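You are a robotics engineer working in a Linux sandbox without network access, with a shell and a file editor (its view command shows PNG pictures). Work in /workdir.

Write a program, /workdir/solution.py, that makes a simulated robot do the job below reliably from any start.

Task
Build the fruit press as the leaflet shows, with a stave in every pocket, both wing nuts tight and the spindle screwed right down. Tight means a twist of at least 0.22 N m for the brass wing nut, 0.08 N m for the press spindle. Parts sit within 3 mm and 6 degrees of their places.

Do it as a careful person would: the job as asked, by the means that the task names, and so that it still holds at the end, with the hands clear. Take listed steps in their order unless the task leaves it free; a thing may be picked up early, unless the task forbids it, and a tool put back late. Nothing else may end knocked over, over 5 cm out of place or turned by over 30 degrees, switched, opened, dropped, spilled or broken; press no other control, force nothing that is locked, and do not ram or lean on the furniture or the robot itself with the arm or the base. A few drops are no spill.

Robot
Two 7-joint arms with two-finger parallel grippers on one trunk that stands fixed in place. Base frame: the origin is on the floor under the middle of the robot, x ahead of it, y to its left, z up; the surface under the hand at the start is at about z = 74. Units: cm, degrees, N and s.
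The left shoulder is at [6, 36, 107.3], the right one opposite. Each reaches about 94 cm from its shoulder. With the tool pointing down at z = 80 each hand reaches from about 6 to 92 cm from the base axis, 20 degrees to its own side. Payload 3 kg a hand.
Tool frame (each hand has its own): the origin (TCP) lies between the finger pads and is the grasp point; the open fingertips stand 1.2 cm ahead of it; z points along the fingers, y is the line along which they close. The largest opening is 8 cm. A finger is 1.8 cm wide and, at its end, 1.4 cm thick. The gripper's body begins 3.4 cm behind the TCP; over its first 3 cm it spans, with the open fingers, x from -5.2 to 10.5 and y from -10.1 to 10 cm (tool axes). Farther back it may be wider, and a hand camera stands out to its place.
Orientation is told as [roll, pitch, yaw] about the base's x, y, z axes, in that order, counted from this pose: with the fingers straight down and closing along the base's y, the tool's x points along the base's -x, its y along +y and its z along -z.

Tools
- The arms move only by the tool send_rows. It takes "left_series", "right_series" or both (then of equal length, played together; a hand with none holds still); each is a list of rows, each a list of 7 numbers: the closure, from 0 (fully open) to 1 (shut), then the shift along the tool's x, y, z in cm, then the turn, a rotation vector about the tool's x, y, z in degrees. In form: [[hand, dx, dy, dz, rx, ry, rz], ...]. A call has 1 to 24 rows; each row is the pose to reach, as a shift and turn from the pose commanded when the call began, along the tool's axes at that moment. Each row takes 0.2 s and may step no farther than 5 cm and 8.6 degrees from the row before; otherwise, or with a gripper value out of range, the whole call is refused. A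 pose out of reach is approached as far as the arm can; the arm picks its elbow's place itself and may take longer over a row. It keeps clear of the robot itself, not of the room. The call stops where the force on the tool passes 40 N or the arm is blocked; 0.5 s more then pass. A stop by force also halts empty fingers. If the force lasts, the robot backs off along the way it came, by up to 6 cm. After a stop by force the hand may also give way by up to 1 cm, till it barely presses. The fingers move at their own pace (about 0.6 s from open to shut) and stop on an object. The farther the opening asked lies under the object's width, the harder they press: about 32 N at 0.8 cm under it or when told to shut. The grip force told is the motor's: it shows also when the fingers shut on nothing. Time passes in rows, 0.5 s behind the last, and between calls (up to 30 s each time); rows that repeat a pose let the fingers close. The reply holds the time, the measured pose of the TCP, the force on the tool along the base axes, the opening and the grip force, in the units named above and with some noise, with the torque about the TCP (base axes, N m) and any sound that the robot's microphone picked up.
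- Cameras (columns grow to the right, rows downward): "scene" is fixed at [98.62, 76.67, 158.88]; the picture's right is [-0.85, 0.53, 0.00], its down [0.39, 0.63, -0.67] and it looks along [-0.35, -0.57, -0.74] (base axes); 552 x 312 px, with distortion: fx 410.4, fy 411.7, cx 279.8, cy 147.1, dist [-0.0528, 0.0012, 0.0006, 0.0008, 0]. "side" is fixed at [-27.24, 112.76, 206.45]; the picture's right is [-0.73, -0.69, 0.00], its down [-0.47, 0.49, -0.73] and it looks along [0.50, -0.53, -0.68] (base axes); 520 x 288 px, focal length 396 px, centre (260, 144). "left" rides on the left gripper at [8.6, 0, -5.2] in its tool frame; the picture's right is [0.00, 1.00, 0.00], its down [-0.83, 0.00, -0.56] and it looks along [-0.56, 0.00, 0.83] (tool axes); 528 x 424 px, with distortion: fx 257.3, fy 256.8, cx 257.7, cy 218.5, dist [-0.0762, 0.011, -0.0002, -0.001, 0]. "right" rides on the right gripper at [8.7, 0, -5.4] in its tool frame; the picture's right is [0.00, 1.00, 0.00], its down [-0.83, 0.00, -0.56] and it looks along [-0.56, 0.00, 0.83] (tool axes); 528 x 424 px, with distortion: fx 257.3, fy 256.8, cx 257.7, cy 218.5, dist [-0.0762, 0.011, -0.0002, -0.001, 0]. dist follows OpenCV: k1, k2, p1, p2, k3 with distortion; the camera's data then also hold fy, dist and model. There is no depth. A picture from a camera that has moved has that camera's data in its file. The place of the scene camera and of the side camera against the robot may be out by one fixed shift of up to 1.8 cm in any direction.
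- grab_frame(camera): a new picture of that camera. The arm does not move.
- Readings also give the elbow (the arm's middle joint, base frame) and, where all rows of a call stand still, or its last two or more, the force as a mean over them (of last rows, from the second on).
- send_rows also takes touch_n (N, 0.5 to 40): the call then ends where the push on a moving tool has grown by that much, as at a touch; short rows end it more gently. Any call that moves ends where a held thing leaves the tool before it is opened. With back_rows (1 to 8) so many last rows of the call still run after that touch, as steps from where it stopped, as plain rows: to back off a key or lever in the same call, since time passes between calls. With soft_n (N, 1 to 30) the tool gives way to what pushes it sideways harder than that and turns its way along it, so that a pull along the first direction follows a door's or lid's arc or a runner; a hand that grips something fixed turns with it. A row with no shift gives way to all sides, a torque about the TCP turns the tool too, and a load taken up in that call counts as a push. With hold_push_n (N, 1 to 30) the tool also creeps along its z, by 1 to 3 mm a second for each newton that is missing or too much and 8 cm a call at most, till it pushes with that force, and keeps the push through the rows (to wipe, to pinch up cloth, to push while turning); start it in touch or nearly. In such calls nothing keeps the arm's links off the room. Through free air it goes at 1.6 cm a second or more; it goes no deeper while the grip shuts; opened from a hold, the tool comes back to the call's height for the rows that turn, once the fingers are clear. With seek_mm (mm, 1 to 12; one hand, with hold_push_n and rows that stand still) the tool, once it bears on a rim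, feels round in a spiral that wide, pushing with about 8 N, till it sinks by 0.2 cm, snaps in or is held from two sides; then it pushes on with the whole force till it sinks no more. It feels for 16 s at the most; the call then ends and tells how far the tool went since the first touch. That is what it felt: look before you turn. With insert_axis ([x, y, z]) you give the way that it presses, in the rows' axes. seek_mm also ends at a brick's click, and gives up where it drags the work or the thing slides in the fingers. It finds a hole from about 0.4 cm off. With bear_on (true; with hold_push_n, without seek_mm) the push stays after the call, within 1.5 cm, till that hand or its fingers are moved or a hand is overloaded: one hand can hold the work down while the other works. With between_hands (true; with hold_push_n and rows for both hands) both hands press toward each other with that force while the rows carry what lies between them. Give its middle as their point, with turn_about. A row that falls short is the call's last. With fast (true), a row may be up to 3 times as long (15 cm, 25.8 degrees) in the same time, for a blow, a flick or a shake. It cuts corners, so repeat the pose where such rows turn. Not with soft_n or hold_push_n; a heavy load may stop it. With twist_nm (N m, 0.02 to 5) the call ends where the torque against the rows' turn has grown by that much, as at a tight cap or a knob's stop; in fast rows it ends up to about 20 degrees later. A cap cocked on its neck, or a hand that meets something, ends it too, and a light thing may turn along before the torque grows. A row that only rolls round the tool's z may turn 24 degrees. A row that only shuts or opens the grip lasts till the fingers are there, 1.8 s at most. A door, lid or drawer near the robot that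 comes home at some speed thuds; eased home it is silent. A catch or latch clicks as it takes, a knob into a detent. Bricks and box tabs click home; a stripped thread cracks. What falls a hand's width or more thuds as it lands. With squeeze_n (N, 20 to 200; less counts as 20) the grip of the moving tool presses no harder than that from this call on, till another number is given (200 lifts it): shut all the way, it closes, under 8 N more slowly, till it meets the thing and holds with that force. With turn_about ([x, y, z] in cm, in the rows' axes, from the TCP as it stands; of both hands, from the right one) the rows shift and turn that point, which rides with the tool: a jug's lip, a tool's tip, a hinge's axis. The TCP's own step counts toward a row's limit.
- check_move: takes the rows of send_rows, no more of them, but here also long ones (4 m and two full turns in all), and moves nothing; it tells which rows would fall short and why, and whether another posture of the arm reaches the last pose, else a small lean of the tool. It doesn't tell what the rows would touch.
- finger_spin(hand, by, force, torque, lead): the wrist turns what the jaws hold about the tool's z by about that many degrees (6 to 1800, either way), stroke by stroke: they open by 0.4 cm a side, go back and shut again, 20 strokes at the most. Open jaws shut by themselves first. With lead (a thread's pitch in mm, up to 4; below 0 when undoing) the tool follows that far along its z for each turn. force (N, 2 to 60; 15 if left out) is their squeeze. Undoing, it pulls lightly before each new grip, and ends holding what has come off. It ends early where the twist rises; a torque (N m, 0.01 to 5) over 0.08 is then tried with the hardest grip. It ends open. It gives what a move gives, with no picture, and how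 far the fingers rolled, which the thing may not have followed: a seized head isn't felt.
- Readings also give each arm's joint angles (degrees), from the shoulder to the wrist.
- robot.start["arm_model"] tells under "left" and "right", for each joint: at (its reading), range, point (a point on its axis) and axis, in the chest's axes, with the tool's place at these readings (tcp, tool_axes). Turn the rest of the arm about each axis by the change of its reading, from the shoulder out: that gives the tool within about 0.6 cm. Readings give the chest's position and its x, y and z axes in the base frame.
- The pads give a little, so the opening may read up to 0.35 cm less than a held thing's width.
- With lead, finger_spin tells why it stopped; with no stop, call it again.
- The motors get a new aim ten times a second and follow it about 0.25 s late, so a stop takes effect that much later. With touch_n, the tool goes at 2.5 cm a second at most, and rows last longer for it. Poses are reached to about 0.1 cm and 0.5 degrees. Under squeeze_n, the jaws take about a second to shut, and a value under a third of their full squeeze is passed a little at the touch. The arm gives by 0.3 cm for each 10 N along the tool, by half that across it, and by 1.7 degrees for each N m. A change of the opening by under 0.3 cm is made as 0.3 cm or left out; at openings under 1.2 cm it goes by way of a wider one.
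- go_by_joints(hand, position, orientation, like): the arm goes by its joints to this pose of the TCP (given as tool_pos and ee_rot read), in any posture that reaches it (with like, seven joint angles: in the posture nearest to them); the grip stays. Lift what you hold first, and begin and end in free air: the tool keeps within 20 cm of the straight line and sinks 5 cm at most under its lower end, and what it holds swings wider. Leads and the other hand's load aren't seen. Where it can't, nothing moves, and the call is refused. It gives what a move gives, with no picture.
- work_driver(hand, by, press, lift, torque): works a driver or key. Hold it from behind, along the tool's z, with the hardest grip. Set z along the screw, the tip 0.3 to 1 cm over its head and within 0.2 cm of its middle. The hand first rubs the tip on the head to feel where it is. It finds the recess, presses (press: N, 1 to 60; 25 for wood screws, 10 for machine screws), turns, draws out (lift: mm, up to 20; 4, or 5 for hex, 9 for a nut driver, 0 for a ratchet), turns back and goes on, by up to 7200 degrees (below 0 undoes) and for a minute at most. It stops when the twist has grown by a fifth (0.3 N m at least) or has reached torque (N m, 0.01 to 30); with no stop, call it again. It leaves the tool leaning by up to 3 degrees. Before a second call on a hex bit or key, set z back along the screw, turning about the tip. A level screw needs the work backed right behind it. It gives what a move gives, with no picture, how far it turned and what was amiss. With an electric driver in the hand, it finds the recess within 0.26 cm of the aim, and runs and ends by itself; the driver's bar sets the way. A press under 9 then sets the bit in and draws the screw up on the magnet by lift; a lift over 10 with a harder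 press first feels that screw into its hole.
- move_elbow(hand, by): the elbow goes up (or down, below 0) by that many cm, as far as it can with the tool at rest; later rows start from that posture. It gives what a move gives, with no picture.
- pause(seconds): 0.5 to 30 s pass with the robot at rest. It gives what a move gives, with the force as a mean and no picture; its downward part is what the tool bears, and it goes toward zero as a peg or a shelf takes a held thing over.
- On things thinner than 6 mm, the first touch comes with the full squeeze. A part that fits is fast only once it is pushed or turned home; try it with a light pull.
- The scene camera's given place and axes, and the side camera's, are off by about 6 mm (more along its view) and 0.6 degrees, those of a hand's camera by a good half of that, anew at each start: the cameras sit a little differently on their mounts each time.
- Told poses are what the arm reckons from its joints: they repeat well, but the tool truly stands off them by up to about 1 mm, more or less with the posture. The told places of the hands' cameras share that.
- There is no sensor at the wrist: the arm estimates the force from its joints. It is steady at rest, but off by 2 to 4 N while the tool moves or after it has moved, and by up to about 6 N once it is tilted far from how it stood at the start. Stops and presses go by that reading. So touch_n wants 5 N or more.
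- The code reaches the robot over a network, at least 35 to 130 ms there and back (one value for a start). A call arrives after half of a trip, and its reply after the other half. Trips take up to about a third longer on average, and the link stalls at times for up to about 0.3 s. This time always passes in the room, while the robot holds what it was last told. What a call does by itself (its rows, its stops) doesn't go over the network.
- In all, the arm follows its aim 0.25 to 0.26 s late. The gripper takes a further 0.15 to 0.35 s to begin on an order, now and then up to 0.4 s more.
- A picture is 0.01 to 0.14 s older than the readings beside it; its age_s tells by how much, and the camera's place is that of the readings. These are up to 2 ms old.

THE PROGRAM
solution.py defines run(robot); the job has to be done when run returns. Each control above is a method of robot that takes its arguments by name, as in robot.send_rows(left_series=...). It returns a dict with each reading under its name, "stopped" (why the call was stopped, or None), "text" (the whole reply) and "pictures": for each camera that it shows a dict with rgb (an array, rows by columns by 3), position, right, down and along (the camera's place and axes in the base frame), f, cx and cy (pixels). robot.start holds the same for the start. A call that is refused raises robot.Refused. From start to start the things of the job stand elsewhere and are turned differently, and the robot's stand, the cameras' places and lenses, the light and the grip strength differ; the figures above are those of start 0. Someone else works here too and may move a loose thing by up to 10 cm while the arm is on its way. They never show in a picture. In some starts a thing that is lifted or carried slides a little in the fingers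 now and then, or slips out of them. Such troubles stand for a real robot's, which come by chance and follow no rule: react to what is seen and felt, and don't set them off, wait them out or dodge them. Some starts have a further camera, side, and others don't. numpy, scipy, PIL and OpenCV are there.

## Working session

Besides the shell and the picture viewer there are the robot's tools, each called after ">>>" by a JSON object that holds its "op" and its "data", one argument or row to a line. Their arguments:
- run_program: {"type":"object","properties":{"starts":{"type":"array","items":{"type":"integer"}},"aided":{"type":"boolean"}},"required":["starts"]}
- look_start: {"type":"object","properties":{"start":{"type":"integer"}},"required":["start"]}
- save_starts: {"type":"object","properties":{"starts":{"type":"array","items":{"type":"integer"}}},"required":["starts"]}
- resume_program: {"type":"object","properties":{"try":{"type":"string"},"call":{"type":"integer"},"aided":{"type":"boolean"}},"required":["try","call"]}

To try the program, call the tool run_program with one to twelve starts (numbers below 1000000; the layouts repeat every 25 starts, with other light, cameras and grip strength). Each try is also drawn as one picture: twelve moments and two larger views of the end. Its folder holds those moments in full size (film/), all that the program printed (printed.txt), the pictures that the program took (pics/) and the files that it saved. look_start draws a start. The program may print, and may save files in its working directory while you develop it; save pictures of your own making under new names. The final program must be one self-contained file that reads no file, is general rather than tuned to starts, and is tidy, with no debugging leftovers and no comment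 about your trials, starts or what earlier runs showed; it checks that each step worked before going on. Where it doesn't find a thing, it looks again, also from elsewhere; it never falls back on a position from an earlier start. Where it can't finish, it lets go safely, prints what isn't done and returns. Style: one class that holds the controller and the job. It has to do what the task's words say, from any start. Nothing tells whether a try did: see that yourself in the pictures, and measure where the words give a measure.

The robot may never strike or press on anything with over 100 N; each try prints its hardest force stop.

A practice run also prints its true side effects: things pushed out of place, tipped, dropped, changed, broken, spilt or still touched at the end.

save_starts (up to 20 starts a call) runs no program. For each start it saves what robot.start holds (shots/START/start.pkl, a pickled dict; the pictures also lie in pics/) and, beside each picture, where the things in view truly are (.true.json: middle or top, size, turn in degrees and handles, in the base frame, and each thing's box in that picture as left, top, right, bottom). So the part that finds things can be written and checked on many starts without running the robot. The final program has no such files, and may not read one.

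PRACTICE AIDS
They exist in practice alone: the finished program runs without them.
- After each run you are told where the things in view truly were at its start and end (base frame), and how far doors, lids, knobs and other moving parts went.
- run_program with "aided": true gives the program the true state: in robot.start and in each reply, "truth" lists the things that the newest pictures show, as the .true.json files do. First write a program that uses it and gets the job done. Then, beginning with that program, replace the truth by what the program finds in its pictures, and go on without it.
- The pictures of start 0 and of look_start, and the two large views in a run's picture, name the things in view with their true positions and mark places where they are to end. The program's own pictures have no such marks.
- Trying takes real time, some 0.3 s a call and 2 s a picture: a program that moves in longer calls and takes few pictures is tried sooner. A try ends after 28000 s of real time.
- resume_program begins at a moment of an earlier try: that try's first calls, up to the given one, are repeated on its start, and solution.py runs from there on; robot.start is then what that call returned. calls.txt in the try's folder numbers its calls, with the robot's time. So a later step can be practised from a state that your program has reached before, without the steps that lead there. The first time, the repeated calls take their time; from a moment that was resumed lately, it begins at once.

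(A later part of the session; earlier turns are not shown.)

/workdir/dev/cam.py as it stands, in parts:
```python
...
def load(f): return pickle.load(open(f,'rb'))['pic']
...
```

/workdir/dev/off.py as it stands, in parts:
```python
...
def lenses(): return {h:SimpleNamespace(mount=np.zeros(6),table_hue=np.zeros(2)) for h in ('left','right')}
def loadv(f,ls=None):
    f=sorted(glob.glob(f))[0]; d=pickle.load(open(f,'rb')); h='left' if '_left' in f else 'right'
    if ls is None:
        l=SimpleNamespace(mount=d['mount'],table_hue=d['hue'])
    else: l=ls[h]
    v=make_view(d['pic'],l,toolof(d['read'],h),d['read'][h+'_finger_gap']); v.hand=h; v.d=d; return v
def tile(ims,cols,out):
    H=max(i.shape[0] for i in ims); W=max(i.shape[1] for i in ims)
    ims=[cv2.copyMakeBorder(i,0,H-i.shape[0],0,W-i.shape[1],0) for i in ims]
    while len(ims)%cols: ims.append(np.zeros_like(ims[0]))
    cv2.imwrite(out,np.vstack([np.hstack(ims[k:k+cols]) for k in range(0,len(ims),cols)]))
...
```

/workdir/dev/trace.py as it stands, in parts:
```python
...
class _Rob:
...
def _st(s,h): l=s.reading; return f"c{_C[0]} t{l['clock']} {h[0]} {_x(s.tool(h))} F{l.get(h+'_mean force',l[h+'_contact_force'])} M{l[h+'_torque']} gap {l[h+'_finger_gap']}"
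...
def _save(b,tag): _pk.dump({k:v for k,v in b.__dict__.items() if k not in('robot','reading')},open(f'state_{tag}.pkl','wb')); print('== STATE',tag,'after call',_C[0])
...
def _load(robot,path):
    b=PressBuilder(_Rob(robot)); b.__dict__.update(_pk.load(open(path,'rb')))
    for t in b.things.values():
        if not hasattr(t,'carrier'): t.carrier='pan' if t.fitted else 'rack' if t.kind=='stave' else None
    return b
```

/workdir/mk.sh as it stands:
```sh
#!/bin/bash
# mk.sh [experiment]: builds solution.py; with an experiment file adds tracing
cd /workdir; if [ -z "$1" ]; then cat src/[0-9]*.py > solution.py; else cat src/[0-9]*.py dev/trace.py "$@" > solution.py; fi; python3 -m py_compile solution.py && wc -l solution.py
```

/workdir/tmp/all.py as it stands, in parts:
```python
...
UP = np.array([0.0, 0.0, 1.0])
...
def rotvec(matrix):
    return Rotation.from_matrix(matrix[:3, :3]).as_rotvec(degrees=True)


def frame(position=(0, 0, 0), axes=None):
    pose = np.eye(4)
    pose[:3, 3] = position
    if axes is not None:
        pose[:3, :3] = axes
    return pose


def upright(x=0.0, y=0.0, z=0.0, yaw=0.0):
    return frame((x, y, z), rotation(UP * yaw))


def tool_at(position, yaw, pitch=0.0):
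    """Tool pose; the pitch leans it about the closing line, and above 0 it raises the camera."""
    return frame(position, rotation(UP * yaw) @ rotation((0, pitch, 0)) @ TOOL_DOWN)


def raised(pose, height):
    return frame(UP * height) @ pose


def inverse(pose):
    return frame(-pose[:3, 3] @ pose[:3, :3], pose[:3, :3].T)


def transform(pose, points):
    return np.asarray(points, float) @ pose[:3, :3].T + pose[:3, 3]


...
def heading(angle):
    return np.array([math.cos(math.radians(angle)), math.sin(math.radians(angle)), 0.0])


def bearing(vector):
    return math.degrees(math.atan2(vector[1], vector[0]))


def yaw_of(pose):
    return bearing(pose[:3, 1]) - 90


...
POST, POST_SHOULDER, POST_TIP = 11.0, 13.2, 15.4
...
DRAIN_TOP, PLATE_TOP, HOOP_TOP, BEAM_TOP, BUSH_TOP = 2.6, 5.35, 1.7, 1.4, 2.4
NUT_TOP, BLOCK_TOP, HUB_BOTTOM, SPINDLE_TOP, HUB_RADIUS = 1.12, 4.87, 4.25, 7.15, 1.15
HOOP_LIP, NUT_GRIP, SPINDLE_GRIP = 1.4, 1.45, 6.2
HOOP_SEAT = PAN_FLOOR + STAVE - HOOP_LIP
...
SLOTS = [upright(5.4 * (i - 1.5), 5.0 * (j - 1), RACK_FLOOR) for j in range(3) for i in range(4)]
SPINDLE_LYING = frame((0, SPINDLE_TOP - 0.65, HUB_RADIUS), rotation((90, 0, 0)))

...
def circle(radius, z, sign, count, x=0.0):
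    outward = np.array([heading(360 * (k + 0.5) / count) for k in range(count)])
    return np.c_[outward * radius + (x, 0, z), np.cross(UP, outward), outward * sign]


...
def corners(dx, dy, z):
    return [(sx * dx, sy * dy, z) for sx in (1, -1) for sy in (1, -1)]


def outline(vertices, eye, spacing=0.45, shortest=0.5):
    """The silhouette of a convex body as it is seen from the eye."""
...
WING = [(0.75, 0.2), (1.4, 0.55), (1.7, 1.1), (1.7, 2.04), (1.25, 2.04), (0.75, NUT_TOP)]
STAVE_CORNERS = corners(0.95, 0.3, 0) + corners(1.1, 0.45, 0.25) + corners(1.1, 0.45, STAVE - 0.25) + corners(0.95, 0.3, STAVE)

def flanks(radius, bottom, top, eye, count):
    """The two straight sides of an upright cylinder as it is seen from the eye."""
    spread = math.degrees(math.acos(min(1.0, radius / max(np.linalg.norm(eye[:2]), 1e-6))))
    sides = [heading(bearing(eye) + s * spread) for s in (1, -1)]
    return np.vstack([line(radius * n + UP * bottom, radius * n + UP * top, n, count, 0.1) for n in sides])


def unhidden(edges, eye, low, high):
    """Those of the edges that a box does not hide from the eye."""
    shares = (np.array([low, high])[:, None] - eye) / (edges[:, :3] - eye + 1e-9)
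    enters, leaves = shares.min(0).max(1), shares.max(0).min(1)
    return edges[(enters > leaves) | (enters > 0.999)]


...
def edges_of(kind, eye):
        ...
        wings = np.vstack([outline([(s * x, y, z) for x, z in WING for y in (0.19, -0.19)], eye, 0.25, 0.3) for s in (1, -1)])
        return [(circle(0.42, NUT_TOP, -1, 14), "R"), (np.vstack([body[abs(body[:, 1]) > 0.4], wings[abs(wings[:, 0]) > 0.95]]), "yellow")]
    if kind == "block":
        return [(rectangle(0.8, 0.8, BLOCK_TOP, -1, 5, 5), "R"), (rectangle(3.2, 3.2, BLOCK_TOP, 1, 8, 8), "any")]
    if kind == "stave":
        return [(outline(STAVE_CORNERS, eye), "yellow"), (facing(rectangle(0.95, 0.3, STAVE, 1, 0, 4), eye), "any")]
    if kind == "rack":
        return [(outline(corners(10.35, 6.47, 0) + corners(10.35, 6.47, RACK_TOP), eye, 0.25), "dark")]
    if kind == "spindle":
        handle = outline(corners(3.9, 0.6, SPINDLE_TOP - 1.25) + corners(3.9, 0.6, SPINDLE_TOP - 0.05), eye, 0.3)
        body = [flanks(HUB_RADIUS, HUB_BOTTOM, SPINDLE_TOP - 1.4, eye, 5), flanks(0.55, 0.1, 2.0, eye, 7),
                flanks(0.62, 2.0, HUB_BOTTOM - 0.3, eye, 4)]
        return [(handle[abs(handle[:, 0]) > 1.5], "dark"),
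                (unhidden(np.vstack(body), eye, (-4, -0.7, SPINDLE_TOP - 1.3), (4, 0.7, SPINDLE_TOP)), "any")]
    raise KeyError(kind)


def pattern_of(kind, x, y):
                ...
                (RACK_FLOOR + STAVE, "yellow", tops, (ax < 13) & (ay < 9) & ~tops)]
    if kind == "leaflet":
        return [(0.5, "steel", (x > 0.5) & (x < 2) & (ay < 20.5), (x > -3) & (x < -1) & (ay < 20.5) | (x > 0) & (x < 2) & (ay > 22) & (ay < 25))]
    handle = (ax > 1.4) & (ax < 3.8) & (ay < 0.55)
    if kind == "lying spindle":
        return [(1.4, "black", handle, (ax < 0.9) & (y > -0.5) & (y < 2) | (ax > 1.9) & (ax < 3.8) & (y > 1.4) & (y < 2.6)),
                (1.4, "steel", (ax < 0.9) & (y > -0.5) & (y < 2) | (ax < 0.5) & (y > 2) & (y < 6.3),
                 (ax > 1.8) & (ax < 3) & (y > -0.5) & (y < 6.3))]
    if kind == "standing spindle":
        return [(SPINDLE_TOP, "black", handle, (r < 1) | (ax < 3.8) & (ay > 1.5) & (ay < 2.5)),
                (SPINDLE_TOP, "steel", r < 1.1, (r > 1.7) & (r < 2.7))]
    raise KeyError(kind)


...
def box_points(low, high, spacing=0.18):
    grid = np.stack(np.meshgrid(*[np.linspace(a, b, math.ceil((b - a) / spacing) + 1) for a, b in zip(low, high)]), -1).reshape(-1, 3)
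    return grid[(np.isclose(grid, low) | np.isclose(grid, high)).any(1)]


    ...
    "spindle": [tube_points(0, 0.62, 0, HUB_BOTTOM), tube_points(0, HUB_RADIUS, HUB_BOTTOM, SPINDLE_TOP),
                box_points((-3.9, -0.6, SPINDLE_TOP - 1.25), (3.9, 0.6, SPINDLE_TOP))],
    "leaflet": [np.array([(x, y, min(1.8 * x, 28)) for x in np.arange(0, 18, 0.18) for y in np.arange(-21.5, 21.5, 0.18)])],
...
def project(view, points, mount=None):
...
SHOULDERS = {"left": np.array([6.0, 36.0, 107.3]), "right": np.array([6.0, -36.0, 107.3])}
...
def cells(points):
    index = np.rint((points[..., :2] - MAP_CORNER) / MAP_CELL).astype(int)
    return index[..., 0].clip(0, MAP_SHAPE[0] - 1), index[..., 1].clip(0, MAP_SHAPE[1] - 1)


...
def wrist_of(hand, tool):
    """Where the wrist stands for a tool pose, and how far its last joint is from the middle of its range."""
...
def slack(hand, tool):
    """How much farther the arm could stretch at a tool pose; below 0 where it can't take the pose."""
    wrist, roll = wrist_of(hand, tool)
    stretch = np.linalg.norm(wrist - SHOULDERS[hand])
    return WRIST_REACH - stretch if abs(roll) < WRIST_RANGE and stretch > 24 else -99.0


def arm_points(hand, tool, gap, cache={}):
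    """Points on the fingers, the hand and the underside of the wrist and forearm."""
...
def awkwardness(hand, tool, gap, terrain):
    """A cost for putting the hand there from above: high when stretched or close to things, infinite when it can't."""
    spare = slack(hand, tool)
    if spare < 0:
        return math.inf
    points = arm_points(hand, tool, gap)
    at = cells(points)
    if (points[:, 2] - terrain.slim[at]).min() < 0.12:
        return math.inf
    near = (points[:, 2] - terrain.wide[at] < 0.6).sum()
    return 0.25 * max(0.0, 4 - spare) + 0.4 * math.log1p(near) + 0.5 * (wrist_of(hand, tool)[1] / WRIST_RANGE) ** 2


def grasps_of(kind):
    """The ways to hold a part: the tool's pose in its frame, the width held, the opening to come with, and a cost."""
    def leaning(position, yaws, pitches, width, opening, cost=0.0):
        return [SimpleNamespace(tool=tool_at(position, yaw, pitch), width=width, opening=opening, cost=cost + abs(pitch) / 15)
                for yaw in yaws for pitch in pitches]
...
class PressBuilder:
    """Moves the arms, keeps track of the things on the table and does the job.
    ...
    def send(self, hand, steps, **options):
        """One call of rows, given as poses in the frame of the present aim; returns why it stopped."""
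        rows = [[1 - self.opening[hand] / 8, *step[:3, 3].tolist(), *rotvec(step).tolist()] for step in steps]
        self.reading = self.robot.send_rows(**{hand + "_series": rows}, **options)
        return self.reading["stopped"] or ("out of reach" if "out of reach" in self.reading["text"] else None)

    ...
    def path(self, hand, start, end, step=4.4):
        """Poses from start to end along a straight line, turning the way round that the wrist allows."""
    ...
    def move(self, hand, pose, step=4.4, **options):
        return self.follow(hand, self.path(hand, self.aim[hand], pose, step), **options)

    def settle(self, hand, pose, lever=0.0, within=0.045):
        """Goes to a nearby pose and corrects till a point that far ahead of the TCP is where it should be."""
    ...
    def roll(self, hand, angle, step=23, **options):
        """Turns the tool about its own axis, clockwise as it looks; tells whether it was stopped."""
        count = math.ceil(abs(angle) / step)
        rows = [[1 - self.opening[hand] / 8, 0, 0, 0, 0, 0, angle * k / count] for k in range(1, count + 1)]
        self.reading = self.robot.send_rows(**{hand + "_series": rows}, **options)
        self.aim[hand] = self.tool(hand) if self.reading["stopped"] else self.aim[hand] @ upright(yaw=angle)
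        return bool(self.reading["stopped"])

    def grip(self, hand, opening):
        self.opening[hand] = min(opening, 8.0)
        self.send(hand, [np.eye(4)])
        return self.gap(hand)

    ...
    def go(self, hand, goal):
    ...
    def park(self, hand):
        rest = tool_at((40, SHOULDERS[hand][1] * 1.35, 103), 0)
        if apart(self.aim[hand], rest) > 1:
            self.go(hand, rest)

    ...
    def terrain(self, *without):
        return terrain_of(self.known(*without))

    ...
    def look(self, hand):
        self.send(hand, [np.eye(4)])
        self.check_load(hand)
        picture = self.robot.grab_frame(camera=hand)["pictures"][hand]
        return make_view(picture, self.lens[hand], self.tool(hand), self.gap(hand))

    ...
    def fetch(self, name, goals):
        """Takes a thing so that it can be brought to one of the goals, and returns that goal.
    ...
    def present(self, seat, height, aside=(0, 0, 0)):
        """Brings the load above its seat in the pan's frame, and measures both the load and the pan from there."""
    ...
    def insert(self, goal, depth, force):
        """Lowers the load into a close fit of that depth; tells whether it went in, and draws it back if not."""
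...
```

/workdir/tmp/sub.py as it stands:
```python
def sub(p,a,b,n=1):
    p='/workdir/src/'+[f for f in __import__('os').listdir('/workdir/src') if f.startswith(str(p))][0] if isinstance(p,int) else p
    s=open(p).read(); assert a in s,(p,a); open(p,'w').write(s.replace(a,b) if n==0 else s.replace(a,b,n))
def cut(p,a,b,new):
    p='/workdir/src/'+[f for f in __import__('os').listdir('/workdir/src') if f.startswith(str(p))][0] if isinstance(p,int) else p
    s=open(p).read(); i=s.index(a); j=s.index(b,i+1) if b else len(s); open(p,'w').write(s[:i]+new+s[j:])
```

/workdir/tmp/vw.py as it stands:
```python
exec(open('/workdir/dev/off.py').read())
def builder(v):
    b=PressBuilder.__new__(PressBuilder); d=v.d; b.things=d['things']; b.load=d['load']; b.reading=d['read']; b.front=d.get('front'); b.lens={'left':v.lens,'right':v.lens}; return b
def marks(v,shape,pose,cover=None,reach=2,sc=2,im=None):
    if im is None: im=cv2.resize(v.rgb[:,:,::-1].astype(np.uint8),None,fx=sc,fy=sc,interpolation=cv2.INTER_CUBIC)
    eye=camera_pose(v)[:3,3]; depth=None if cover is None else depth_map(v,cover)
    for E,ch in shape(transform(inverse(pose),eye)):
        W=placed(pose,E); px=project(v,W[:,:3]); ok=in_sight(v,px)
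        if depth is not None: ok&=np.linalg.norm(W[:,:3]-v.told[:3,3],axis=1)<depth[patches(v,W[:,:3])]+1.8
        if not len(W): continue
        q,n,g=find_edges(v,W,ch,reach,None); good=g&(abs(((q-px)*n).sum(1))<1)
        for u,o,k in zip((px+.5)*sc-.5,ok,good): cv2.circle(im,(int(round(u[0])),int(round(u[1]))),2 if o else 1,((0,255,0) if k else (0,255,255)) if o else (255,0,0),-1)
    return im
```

```bash
cd /workdir; cat > tmp/a3.py <<'E'
exec(open('tmp/vw.py').read())
ims=[]
for f in ('runs/009_start0/v007*','runs/009_start0/v010*','runs/018_start0/v002*','runs/018_start0/v004*'):
    v=loadv(f,lenses()); g=v.d['read']['right_finger_gap']; sc=5
    im=cv2.resize((255*(v.rgb[:,:,::-1]/255)**.6).astype(np.uint8),None,fx=sc,fy=sc,interpolation=cv2.INTER_CUBIC)
    for x in (-.9,.9):
        for z in (-.8,0,1.2):
            u=(project(v,transform(v.tool,[(x,g/2,z)]))[0]+.5)*sc; cv2.circle(im,tuple(int(a) for a in u),3,(0,255,0),-1)
    c=(project(v,transform(v.tool,[(0,g/2,0)]))[0]*sc).astype(int); ims.append(im[c[1]-230:c[1]+230,c[0]-300:c[0]+300])
tile(ims,2,'tmp/a.png')
E
python3 tmp/a3.py
```

```text
(no output)
```

View /workdir/tmp/a.png

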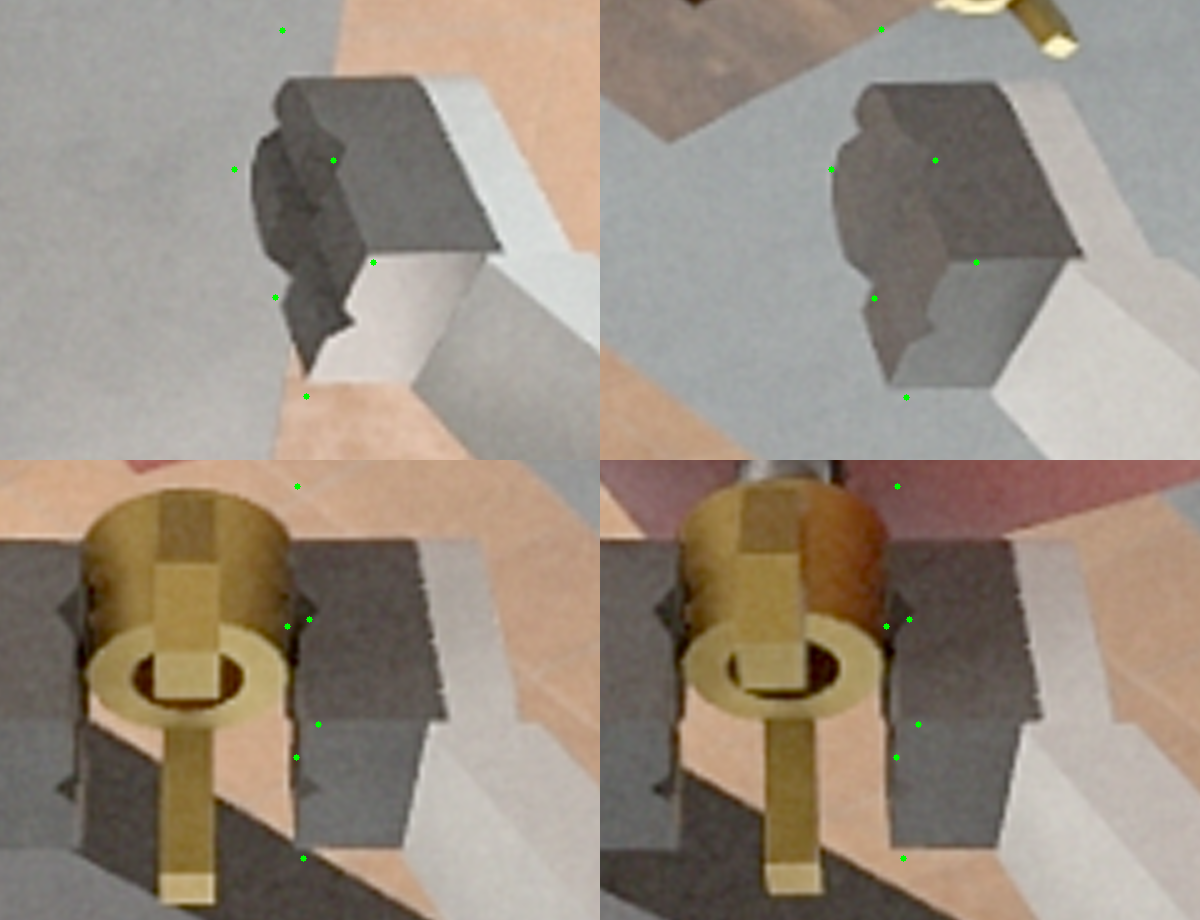

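```bash
cd /workdir; python3 - <<'E'
import pickle
s=pickle.load(open('shots/0/start.pkl','rb')); print(s['arm_model']['right'])
E
cat > dev/x2.py <<'E'
def run(robot):
    b=PressBuilder(_Rob(robot)); b.park('left'); h='right'
    b.go(h,tool_at((52,-20,98),20))
    def chk(tool):
        start=b.aim[h]; up=raised(tool,12); way=b.path(h,start,up); way=way[2::3]+[up,tool]
        rows=[[0,*s[:3,3].tolist(),*rotvec(s).tolist()] for s in (inverse(start)@p for p in way)]
        try: t=robot.check_move(right_series=rows)['text']
        except robot.Refused as e: t='REF '+str(e)
        return t
    n=0
    for pos in ((44,-17),(55,-12),(62,-25),(70,-12)):
        az=bearing(np.array([*pos,0])-SHOULDERS[h])
        for pitch,z in ((-50,81),(40,75.6)):
            for rel in range(-120,240,30):
                tool=tool_at((*pos,z),az+rel,pitch); t=chk(tool)
                print(pos,pitch,rel,'slack %.0f roll %.0f'%(slack(h,tool),wrist_of(h,tool)[1]),'|',t.replace('\n',' ')[:330])
    print('\n'*12)
E
./mk.sh dev/x2.py
```

```text
{'at': [32.12, 0.9, 5.36, 125.32, -0.15, 53.74, 37.55], 'range': [[-164.0, 164.0], [-99.0, 99.0], [-164.0, 164.0], [6.0, 174.0], [-164.0, 164.0], [-33.0, 179.0], [-209.0, 119.0]], 'point': [[6.0, -36.0, 0.0], [6.0, -36.0, 0.0], [6.42, -35.74, 31.6], [12.97, -30.72, 31.47], [41.41, -8.88, 15.43], [41.41, -8.88, 15.43], [48.39, -3.52, 4.74]], 'axis': [[0.0, 0.0, 1.0], [-0.5317, 0.847, 0.0], [0.0133, 0.0084, 0.9999], [-0.6084, 0.7936, 0.0015], [0.6397, 0.4915, -0.5909], [-0.6097, 0.7927, -0.0007], [0.0009, -0.0002, -1.0]], 'slides': [False, False, False, False, False, False, False], 'tcp': [48.4, -3.52, -5.26], 'tool_axes': [[-1.0, -0.0003, -0.0009], [-0.0003, 1.0, -0.0002], [0.0009, -0.0002, -1.0]]}
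1182 solution.py
```

>>> {"op": "run_program", "data": {
  "starts": [0]
}}

```text
start 0: the program ran to its end; ended at 9 s after 98 calls; force stops 0; side effects: none; picture: runs/022_start0/film.png
truly, at the start (base frame, cm): press pan middle [67.7, 14.7, 81.7], turned -173.0 degrees; drain plate middle [89.2, 35.8, 75.3], turned 173.0 degrees; beech stave middle [49.4, 49.0, 79.0], turned -86.0 degrees; beech stave middle [49.7, 43.6, 79.0], turned -86.0 degrees; beech stave middle [50.1, 38.2, 79.0], turned -86.0 degrees; beech stave middle [50.5, 32.8, 79.0], turned -86.0 degrees; beech stave middle [54.4, 49.3, 79.0], turned -86.0 degrees; beech stave middle [54.7, 43.9, 79.0], turned -86.0 degrees; beech stave middle [55.1, 38.6, 79.0], turned -86.0 degrees; beech stave middle [55.5, 33.2, 79.0], turned -86.0 degrees; beech stave middle [59.3, 49.7, 79.0], turned -86.0 degrees; beech stave middle [59.7, 44.3, 79.0], turned -86.0 degrees; beech stave middle [60.1, 38.9, 79.0], turned -86.0 degrees; beech stave middle [60.5, 33.5, 79.0], turned -86.0 degrees; red hoop middle [72.5, -11.6, 74.8], turned -95.0 degrees; pressure plate middle [71.2, 47.6, 76.7], turned -87.0 degrees
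truly, at the end (base frame, cm): press pan middle [67.7, 14.7, 81.7], turned -173.0 degrees; drain plate middle [89.2, 35.8, 75.3], turned 173.0 degrees; beech stave middle [49.4, 49.0, 79.0], turned -86.0 degrees; beech stave middle [49.7, 43.6, 79.0], turned -86.0 degrees; beech stave middle [50.1, 38.2, 79.0], turned -86.0 degrees; beech stave middle [50.5, 32.8, 79.0], turned -86.0 degrees; beech stave middle [54.4, 49.3, 79.0], turned -86.0 degrees; beech stave middle [54.7, 43.9, 79.0], turned -86.0 degrees; beech stave middle [55.1, 38.6, 79.0], turned -86.0 degrees; beech stave middle [55.5, 33.2, 79.0], turned -86.0 degrees; beech stave middle [59.3, 49.7, 79.0], turned -86.0 degrees; beech stave middle [59.7, 44.3, 79.0], turned -86.0 degrees; beech stave middle [60.1, 38.9, 79.0], turned -86.0 degrees; beech stave middle [60.5, 33.5, 79.0], turned -86.0 degrees; red hoop middle [72.5, -11.6, 74.8], turned -95.0 degrees; pressure plate middle [71.2, 47.6, 76.7], turned -87.0 degrees
6 roll -133 | every row is in reach
(70, -12) -50 -30 slack 20 roll -107 | every row is in reach
(70, -12) -50 0 slack 20 roll -45 | every row is in reach
(70, -12) -50 30 slack 20 roll 17 | every row is in reach
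(70, -12) -50 60 slack 16 roll 43 | every row is in reach
(70, -12) -50 90 slack 9 roll 61 | every row is in reach
(70, -12) -50 120 slack 1 roll 80 | every row is in reach
(70, -12) -50 150 slack -5 roll 105 | right hand would fall short: row 8, 9 (row 8: the arm is stretched; short by 1.6 cm and 12.0 degrees; no clear posture reaches the last pose from here; it does with the tool turned by [10.0, -23.0, -16.0] degrees about the base axes)
(70, -12) -50 180 slack -8 roll 135 | right hand would fall short: row 8, 9, 10, 11 (row 8: the arm is stretched; short by 0.7 cm and 7.0 degrees; no clear posture reaches the last pose from here)
(70, -12) -50 210 slack -99 roll 165 | right hand would fall short: row 9, 10, 11, 12 (row 9: joint 7 at its end (1 is at the shoulder); short by 0.2 cm and 39.0 degrees; no clear posture reaches the last pose from here; it does with the tool turned by [23.0, -19.0, 0.0] degrees about the base axes)
(70, -12) 40 -120 slack 15 roll -141 | every row is in reach
(70, -12) 40 -90 slack 9 roll -118 | every row is in reach
(70, -12) 40 -60 slack 2 roll -97 | every row is in reach
(70, -12) 40 -30 slack -3 roll -72 | right hand would fall short: row 3, 4 (row 3: the arm is stretched; short by 0.9 cm and 2.0 degrees; no clear posture reaches the last pose from here; it does with the tool turned by [13.0, -24.0, -14.0] degrees about the base axes)
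(70, -12) 40 0 slack -4 roll -45 | right hand would fall short: row 2, 3, 4 (row 2: the arm is stretched; short by 2.0 cm and 4.0 degrees; no clear posture reaches the last pose from here; it does with the tool turned by [11.0, -28.0, 0.0] degrees about the base axes)
(70, -12) 40 30 slack -3 roll -18 | right hand would fall short: row 3, 4 (row 3: the arm is stretched; short by 0.9 cm and 2.0 degrees; no clear posture reaches the last pose from here; it does with the tool turned by [23.0, -19.0, 0.0] degrees about the base axes)
(70, -12) 40 60 slack 2 roll 7 | every row is in reach
(70, -12) 40 90 slack 9 roll 28 | every row is in reach
(70, -12) 40 120 slack 15 roll 51 | every row is in reach
(70, -12) 40 150 slack 18 roll 81 | every row is in reach
(70, -12) 40 180 slack 18 roll 135 | every row is in reach
(70, -12) 40 210 slack -99 roll -171 | every row is in reach
```

```bash
cd /workdir; sed -e 's/every row is in reach/ok/; s/right hand would fall short: //; s/degrees about the base axes//; s/; no clear posture.*//' runs/022_start0/printed.txt | cut -c1-150 | awk '!/\| ok/ || /slack -/ || /-50 (0|30|-30) /'
```

```text
(44, -17) -50 -120 slack -99 roll -178 | ok
(44, -17) -50 -90 slack -99 roll -160 | ok
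(44, -17) -50 -30 slack 44 roll -126 | ok
(44, -17) -50 0 slack 43 roll -45 | row 4 (row 4: joint 5 at its end (1 is at the shoulder); short by 0.7 cm and 0.0 degrees
(44, -17) -50 30 slack 44 roll 36 | ok
(44, -17) -50 180 slack 18 roll 135 | row 11 (row 11: joint 2, 7 at its end (1 is at the shoulder); short by 11.8 cm and 1.0 degrees; another posture 
(44, -17) -50 210 slack -99 roll 161 | row 9 (row 9: joint 2, 7 at its end (1 is at the shoulder); short by 0.1 cm and 5.0 degrees; another posture of
(44, -17) 40 210 slack -99 roll -155 | ok
(55, -12) -50 -120 slack -99 roll -174 | ok
(55, -12) -50 -90 slack -99 roll -155 | ok
(55, -12) -50 -30 slack 33 roll -114 | ok
(55, -12) -50 0 slack 33 roll -45 | ok
(55, -12) -50 30 slack 33 roll 24 | ok
(55, -12) -50 180 slack 6 roll 135 | row 10, 11 (row 10: joint 2, 7 at its end (1 is at the shoulder); short by 0.2 cm and 14.0 degrees; another postu
(55, -12) -50 210 slack -99 roll 163 | row 9, 10 (row 9: joint 2, 7 at its end (1 is at the shoulder); short by 0.2 cm and 16.0 degrees; another postu
(55, -12) 40 210 slack -99 roll -165 | ok
(62, -25) -50 -120 slack -99 roll -173 | ok
(62, -25) -50 -90 slack -99 roll -154 | ok
(62, -25) -50 -30 slack 31 roll -113 | ok
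(62, -25) -50 0 slack 31 roll -45 | ok
(62, -25) -50 30 slack 31 roll 23 | ok
(62, -25) -50 210 slack -99 roll 164 | row 9, 10, 12 (row 9: joint 2, 7 at its end (1 is at the shoulder); short by 0.1 cm and 8.0 degrees; another po
(62, -25) 40 210 slack -99 roll -166 | ok
(70, -12) -50 -120 slack -99 roll -170 | ok
(70, -12) -50 -30 slack 20 roll -107 | ok
(70, -12) -50 0 slack 20 roll -45 | ok
(70, -12) -50 30 slack 20 roll 17 | ok
(70, -12) -50 150 slack -5 roll 105 | row 8, 9 (row 8: the arm is stretched; short by 1.6 cm and 12.0 degrees
(70, -12) -50 180 slack -8 roll 135 | row 8, 9, 10, 11 (row 8: the arm is stretched; short by 0.7 cm and 7.0 degrees
(70, -12) -50 210 slack -99 roll 165 | row 9, 10, 11, 12 (row 9: joint 7 at its end (1 is at the shoulder); short by 0.2 cm and 39.0 degrees
(70, -12) 40 -30 slack -3 roll -72 | row 3, 4 (row 3: the arm is stretched; short by 0.9 cm and 2.0 degrees
(70, -12) 40 0 slack -4 roll -45 | row 2, 3, 4 (row 2: the arm is stretched; short by 2.0 cm and 4.0 degrees
(70, -12) 40 30 slack -3 roll -18 | row 3, 4 (row 3: the arm is stretched; short by 0.9 cm and 2.0 degrees
(70, -12) 40 210 slack -99 roll -171 | ok
```

```bash
cd /workdir; cat > tmp/e.py <<'E'
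exec(open('tmp/sub.py').read())
sub(2,'NUT_TOP, BLOCK_TOP, HUB_BOTTOM, SPINDLE_TOP, HUB_RADIUS = 1.12, 4.87, 4.25, 7.15, 1.15','NUT_TOP, BLOCK_TOP = 1.12, 4.87\nTHREAD_START, HUB_BOTTOM, HANDLE, SPINDLE_TOP, HUB_RADIUS = 2.0, 4.3, 6.3, 7.0, 1.2')
sub(2,'SPINDLE_LYING = frame((0, SPINDLE_TOP - 0.65, HUB_RADIUS)','SPINDLE_LYING = frame((0, HANDLE, HUB_RADIUS)')
sub(2,'''STAVE_CORNERS =''','''HANDLE_CORNERS = corners(3.9, 0.4, HANDLE - 0.6) + corners(3.9, 0.6, HANDLE - 0.4) + corners(3.9, 0.6, HANDLE + 0.4) + corners(3.9, 0.4, HANDLE + 0.6)
STAVE_CORNERS =''')
sub(2,'''def unhidden(''','''def end_arc(radius, z, sign, eye, count):
    """The part of an upright cylinder's upper or lower end that is turned to the eye."""
    edges = circle(radius, z, 1, count)
    edges = edges[((eye - edges[:, :3]) * edges[:, 6:]).sum(1) > 0.3 * np.linalg.norm(eye[:2])]
    edges[:, 6:] = sign * UP
    return edges


def unhidden(''')
cut(2,'''    if kind == "spindle":
        handle''','''    raise KeyError''','''    if kind == "spindle":
        handle, bar = outline(HANDLE_CORNERS, eye, 0.3), ((-4, -0.7, HANDLE - 0.6), (4, 0.7, HANDLE + 0.6))
        ends = [end_arc(HUB_RADIUS, HUB_BOTTOM, -1, eye, 24), end_arc(HUB_RADIUS, SPINDLE_TOP, 1, eye, 24), end_arc(0.42, 0, -1, eye, 16)]
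        sides = [flanks(HUB_RADIUS, HUB_BOTTOM, HANDLE - 0.6, eye, 5), flanks(0.52, 0.2, THREAD_START, eye, 6)]
        return [(handle[abs(handle[:, 0]) > 1.5], "dark"), (unhidden(np.vstack(ends), eye, *bar), "grey"), (unhidden(np.vstack(sides), eye, *bar), "any")]
''')
sub(2,'box_points((-3.9, -0.6, SPINDLE_TOP - 1.25), (3.9, 0.6, SPINDLE_TOP))','box_points((-3.9, -0.6, HANDLE - 0.6), (3.9, 0.6, HANDLE + 0.6))')
sub(2,'NUT_GRIP, SPINDLE_GRIP = 1.4, 1.45, 6.2','NUT_GRIP, SPINDLE_GRIP = 1.4, 1.45, 6.1')
cut(4,'''    if kind == "standing spindle":''','''    raise KeyError''','''    if kind == "spindle":
        slanted = [grasp for yaw in (90, -90) for grasp in leaning(4.15 * UP - 0.35 * heading(yaw), (yaw,), (-50,), 2.4, 4.4, -3)]
        return leaning((0, 0, SPINDLE_GRIP), both, (0,), 2.4, 4.6) + slanted
''')
sub(4,'''    if spare < 0:
        return math.inf''','''    if spare < 0 or tool[2, 2] > -0.6:
        return math.inf''')
sub(4,'''    return 0.25 * max(0.0, 4 - spare) + 0.4''','''    outward = tool[:3, 2] @ heading(bearing(tool[:3, 3] - SHOULDERS[hand])) if spare > 15 else 0.0
    return 4 * max(0.0, outward - 0.45) + 0.25 * max(0.0, 4 - spare) + 0.4''')
E
python3 tmp/e.py
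cat > dev/x2.py <<'E'
def run(robot):
    b=_load(robot,'/workdir/runs/017_start0/state_beam.pkl'); _C[0]=370
    b.things['first nut'].pose=upright(57.2,-18.3,74,-246); b.things['second nut'].pose=upright(47.6,-11.9,74,-231)
    b.things['spindle'].pose=upright(52.9,-6.0,74,-8.2)@SPINDLE_LYING
    P=lambda:b.things['pan'].pose
    for name,post in (('first nut',-POST),('second nut',POST)):
        seat=inverse(P())@b.fetch(name,[P()@upright(post,0,POST_TIP-.05,y) for y in range(0,360,30)]); h=b.load.hand
        tool=P()@seat@inverse(b.load.hold); seat=seat@upright(yaw=140-wrist_of(h,tool)[1])
        b.present(seat,4.3); print(b.insert(P()@seat,0.8,6))
        b.roll(h,250,15,hold_push_n=5); print(_st(b,h))
        b.aim[h][2,3]=b.tool(h)[2,3]+0.1; b.send(h,[np.eye(4)]*2); print('sync',_st(b,h)); 
        b.aim[h]=b.tool(h)
        print('pull',b.move(h,raised(b.aim[h],0.8),0.1,free=False,touch_n=8),_st(b,h))
        b.load=None; b.things[name].pose=P()@upright(post,0,14.6); b.things[name].carrier='pan'
        at=transform(P(),(post,0,14.6+NUT_GRIP))
        for k in range(20):
            b.grip(h,4.4); b.roll(h,-180); b.settle(h,tool_at(at,yaw_of(b.aim[h])),within=.08); b.grip(h,0); s=_st(b,h)
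            if b.roll(h,180,10,twist_nm=0.33): break
            print(k,s,'|',_st(b,h))
        for k in range(8):
            b.roll(h,6,2); m=b.reading[h+'_torque'][2]; b.grip(h,4.4); d=m-b.reading[h+'_torque'][2]; print('firm %.2f'%d,'roll %.0f'%wrist_of(h,b.tool(h))[1],_st(b,h))
            if d>.42: break
            b.grip(h,0)
        b.look(h); b.move(h,raised(b.aim[h],5)); _save(b,name[:3])
    print('\n'*8)
E
./mk.sh dev/x2.py
```

```text
1199 solution.py
```

>>> {"op": "resume_program", "data": {
  "try": "017_start0",
  "call": 370
}}

```text
start 0: the program crashed; ended at 677 s after 85 calls; force stops 0; side effects: none; picture: runs/023_start0/film.png
truly, at the start (base frame, cm): press pan middle [67.7, 14.7, 81.7], turned -173.0 degrees; drain plate middle [89.2, 35.8, 75.3], turned 173.0 degrees; beech stave middle [49.4, 49.0, 79.0], turned -86.0 degrees; beech stave middle [49.7, 43.6, 79.0], turned -86.0 degrees; beech stave middle [50.1, 38.2, 79.0], turned -86.0 degrees; beech stave middle [50.5, 32.8, 79.0], turned -86.0 degrees; beech stave middle [54.4, 49.3, 79.0], turned -86.0 degrees; beech stave middle [54.7, 43.9, 79.0], turned -86.0 degrees; beech stave middle [55.1, 38.6, 79.0], turned -86.0 degrees; beech stave middle [55.5, 33.2, 79.0], turned -86.0 degrees; beech stave middle [59.3, 49.7, 79.0], turned -86.0 degrees; beech stave middle [59.7, 44.3, 79.0], turned -86.0 degrees; beech stave middle [60.1, 38.9, 79.0], turned -86.0 degrees; beech stave middle [60.5, 33.5, 79.0], turned -86.0 degrees; red hoop middle [72.5, -11.6, 74.8], turned -95.0 degrees; pressure plate middle [71.2, 47.6, 76.7], turned -87.0 degrees
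truly, at the end (base frame, cm): press pan middle [58.3, 9.2, 81.7], turned 163.0 degrees; drain plate middle [58.0, 8.1, 78.3], turned -39.0 degrees; beech stave middle [53.4, 10.9, 81.5], turned -122.0 degrees; beech stave middle [55.4, 12.7, 81.5], turned -152.0 degrees; beech stave middle [58.1, 13.3, 81.5], turned -2.0 degrees; beech stave middle [60.7, 12.6, 81.5], turned -32.0 degrees; beech stave middle [62.6, 10.5, 81.5], turned -62.0 degrees; beech stave middle [63.2, 7.9, 81.5], turned -92.0 degrees; beech stave middle [62.4, 5.3, 81.5], turned -122.0 degrees; beech stave middle [60.4, 3.5, 81.5], turned -152.0 degrees; beech stave middle [57.8, 2.8, 81.5], turned -2.0 degrees; beech stave middle [55.2, 3.6, 81.5], turned -32.0 degrees; beech stave middle [53.3, 5.6, 81.5], turned -62.0 degrees; beech stave middle [52.7, 8.3, 81.5], turned -92.0 degrees; red hoop middle [57.9, 8.1, 85.4], turned -16.0 degrees; pressure plate middle [58.0, 8.0, 82.3], turned -134.0 degrees
590.3 r [ 47.45  11.29  89.94 -16.2    0.2 ] F[-0.4, 1.0, -1.1] M[0.01, 0.14, 0.24] gap 1.56
4 c415 t596.8 r [  47.42   11.3    90.02 -195.9     0.14] F[0.87, -0.71, -0.41] M[0.06, 0.16, 0.12] gap 1.55 | c416 t601.8 r [ 47.45  11.26  89.95 -16.2    0.14] F[2.0, -2.1, 0.0] M[-0.02, 0.0, 0.11] gap 1.55
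5 c420 t607.7 r [  47.41   11.27   90.04 -196.1     0.41] F[0.78, -1.16, 0.01] M[0.1, 0.44, 0.1] gap 1.55 | c421 t611.8 r [ 47.48  11.28  89.98 -16.2    0.2 ] F[2.0, -2.6, 0.9] M[-0.08, 0.16, 0.13] gap 1.55
6 c426 t618.2 r [  47.43   11.3    90.04 -196.2     0.32] F[1.02, -1.28, 0.9] M[0.03, 0.18, 0.07] gap 1.55 | c427 t623.2 r [ 47.49  11.28  90.   -16.2    0.32] F[3.2, -1.8, 1.6] M[0.23, 0.33, -0.05] gap 1.55
7 c431 t629.0 r [  47.41   11.3    90.03 -196.      0.2 ] F[0.28, -1.04, -0.39] M[0.15, 0.17, 0.1] gap 1.55 | c432 t634.4 r [ 47.5   11.27  89.97 -16.4    0.28] F[3.3, -1.9, -0.9] M[0.07, 0.27, 0.03] gap 1.55
8 c436 t639.7 r [  47.47   11.28   90.04 -196.1     0.14] F[0.69, -0.63, 0.09] M[-0.11, 0.17, 0.05] gap 1.53 | c437 t647.0 r [ 47.42  11.29  90.01 -15.8    0.32] F[1.7, 0.7, 0.3] M[-0.15, 0.3, 0.07] gap 1.53
9 c441 t653.1 r [  47.45   11.26   90.03 -196.      0.2 ] F[-0.97, -1.54, 1.82] M[0.28, 0.07, 0.18] gap 1.53 | c442 t658.1 r [ 47.43  11.28  89.97 -16.     0.2 ] F[0.9, -0.8, -1.6] M[0.22, 0.2, 0.0] gap 1.53
      !! 447 send_rows ['stopped in row 16 (right hand): the torque grew by the amount asked; the commanded pose is now the measured one']
firm 0.40 roll -83 c449 t671.1 r [47.44 11.3  90.07 11.2   0.36] F[-0.03, -1.54, 0.25] M[0.04, 0.15, 0.19] gap 4.36
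firm 0.64 roll -88 c452 t675.0 r [47.44 11.3  90.08  5.3   0.36] F[-0.19, -1.13, 0.78] M[0.24, 0.24, -0.02] gap 4.38
== STATE fir after call 455
Traceback (most recent call last):
  File "solution.py", line 1181, in run
    seat=inverse(P())@b.fetch(name,[P()@upright(post,0,POST_TIP-.05,y) for y in range(0,360,30)]); h=b.load.hand
                      ~~~~~~~^^^^^^^^^^^^^^^^^^^^^^^^^^^^^^^^^^^^^^^^^^^^^^^^^^^^^^^^^^^^^^^^^^^^
  File "solution.py", line 997, in fetch
    self.bring_near(name, goals)
    ~~~~~~~~~~~~~~~^^^^^^^^^^^^^
  File "solution.py", line 1014, in bring_near
    raise RuntimeError(f"the {name} can't be reached")
RuntimeError: the second nut can't be reached
```

```bash
cd /workdir; head -20 runs/023_start0/printed.txt | cut -c1-250; cat > tmp/a4.py <<'E'
exec(open('dev/off.py').read())
b=PressBuilder.__new__(PressBuilder); b.__dict__.update(pickle.load(open('runs/023_start0/state_fir.pkl','rb')))
T=b.terrain('second nut'); p=b.things['second nut'].pose
for g in grasps_of('nut'):
    tool=p@g.tool; pts=arm_points('right',tool,g.opening); d=pts[:,2]-T.slim[cells(pts)]; print(slack('right',tool),d.min(),transform(inverse(tool),pts[d.argmin()]),pts[d.argmin()])
E
python3 tmp/a4.py
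```

```text
     v1 fit share 0.89 moved [0.05 0.07 0.  ] [ 0.    0.   -0.16] 
    lower left -0.05 err [-0.02  0.04] [0.31 0.03 0.16] c375 t525.9 r [  57.23  -18.19   75.4  -246.      0.32] F[1.8, -1.6, 0.8] M[0.04, 0.39, 0.18] gap 3.25
  took first nut cost 1.9 at [  57.25  -18.23   74.   -246.16    0.  ] c378 t529.1 r [  57.31  -18.23   77.99 -246.1     0.2 ] F[2.2, -1.0, -2.1] M[0.07, 0.34, -0.01] gap 1.61
     v2 fit share 0.73 moved [0.08 0.09 0.13] [ 0.73 -0.21 -0.22] 
     v2 fit share 0.73 moved [0.09 0.1  0.14] [ 0.69 -0.25 -0.15] 
    hold [0.15 0.   1.28] [0.17 0.91 0.39]
     v2 fit share 0.90 moved [-0.03 -0.09  0.  ] [0.   0.   0.07] 
    pan True [ 57.93   8.    74.   -17.45   0.  ]
    lower left 0.51 err [0.05 0.05] [-0.02 -0.03 -0.02] c385 t540.3 r [  47.4    11.24   90.84 -125.9     0.92] F[1.4, -0.4, 0.6] M[0.1, 0.39, 0.38] gap 1.52 stop
True
c386 t544.3 r [ 47.61  11.32  90.8  -16.     0.51] F[3.7, 1.5, 3.6] M[0.08, 0.11, 0.09] gap 1.47
sync c387 t545.2 r [ 47.61  11.32  90.8  -16.     0.51] F[3.7, 1.22, 3.8] M[0.09, 0.1, 0.09] gap 1.47
pull stopped in row 6 (right hand): the force on the tool changed by as much as was asked; the commanded pose now lies on the row's line, as far along as the tool got c388 t547.0 r [ 47.61  11.32  90.81 -16.2    0.41] F[3.8, 1.8, -1.9] M[-0.03, 0.11,
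0 c395 t555.0 r [  47.42   11.32   90.1  -196.1     0.1 ] F[0.61, 0.25, -1.06] M[0.18, 0.36, 0.2] gap 1.56 | c396 t559.1 r [ 47.51  11.28  90.04 -16.3    0.22] F[3.1, 0.8, 1.0] M[0.12, 0.19, 0.12] gap 1.56
1 c400 t565.0 r [  47.38   11.32   90.04 -196.2     0.2 ] F[0.63, 0.66, 0.2] M[0.03, 0.16, 0.21] gap 1.56 | c401 t569.2 r [ 47.52  11.28  89.96 -16.4    0.22] F[4.9, 1.4, -0.3] M[-0.08, 0.28, 0.26] gap 1.56
2 c405 t574.8 r [  47.41   11.3    90.05 -196.      0.14] F[1.92, 1.32, 1.33] M[-0.1, 0.26, 0.07] gap 1.56 | c406 t579.8 r [ 47.5   11.27  89.99 -16.3    0.1 ] F[4.3, -3.2, 0.9] M[0.0, 0.3, 0.09] gap 1.56
3 c410 t585.4 r [  47.44   11.29   89.99 -196.3     0.1 ] F[2.02, 0.45, -0.02] M[0.05, 0.32, 0.14] gap 1.56 | c411 t590.3 r [ 47.45  11.29  89.94 -16.2    0.2 ] F[-0.4, 1.0, -1.1] M[0.01, 0.14, 0.24] gap 1.56
4 c415 t596.8 r [  47.42   11.3    90.02 -195.9     0.14] F[0.87, -0.71, -0.41] M[0.06, 0.16, 0.12] gap 1.55 | c416 t601.8 r [ 47.45  11.26  89.95 -16.2    0.14] F[2.0, -2.1, 0.0] M[-0.02, 0.0, 0.11] gap 1.55
5 c420 t607.7 r [  47.41   11.27   90.04 -196.1     0.41] F[0.78, -1.16, 0.01] M[0.1, 0.44, 0.1] gap 1.55 | c421 t611.8 r [ 47.48  11.28  89.98 -16.2    0.2 ] F[2.0, -2.6, 0.9] M[-0.08, 0.16, 0.13] gap 1.55
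6 c426 t618.2 r [  47.43   11.3    90.04 -196.2     0.32] F[1.02, -1.28, 0.9] M[0.03, 0.18, 0.07] gap 1.55 | c427 t623.2 r [ 47.49  11.28  90.   -16.2    0.32] F[3.2, -1.8, 1.6] M[0.23, 0.33, -0.05] gap 1.55
30.471304060361867 -1.320002746582034 [ 0.9 -4.5 -2.1] [51.664 -9.767 77.55 ]
30.471304060361867 -1.320002746582034 [-0.9  4.5 -2.1] [51.664 -9.767 77.55 ]
```

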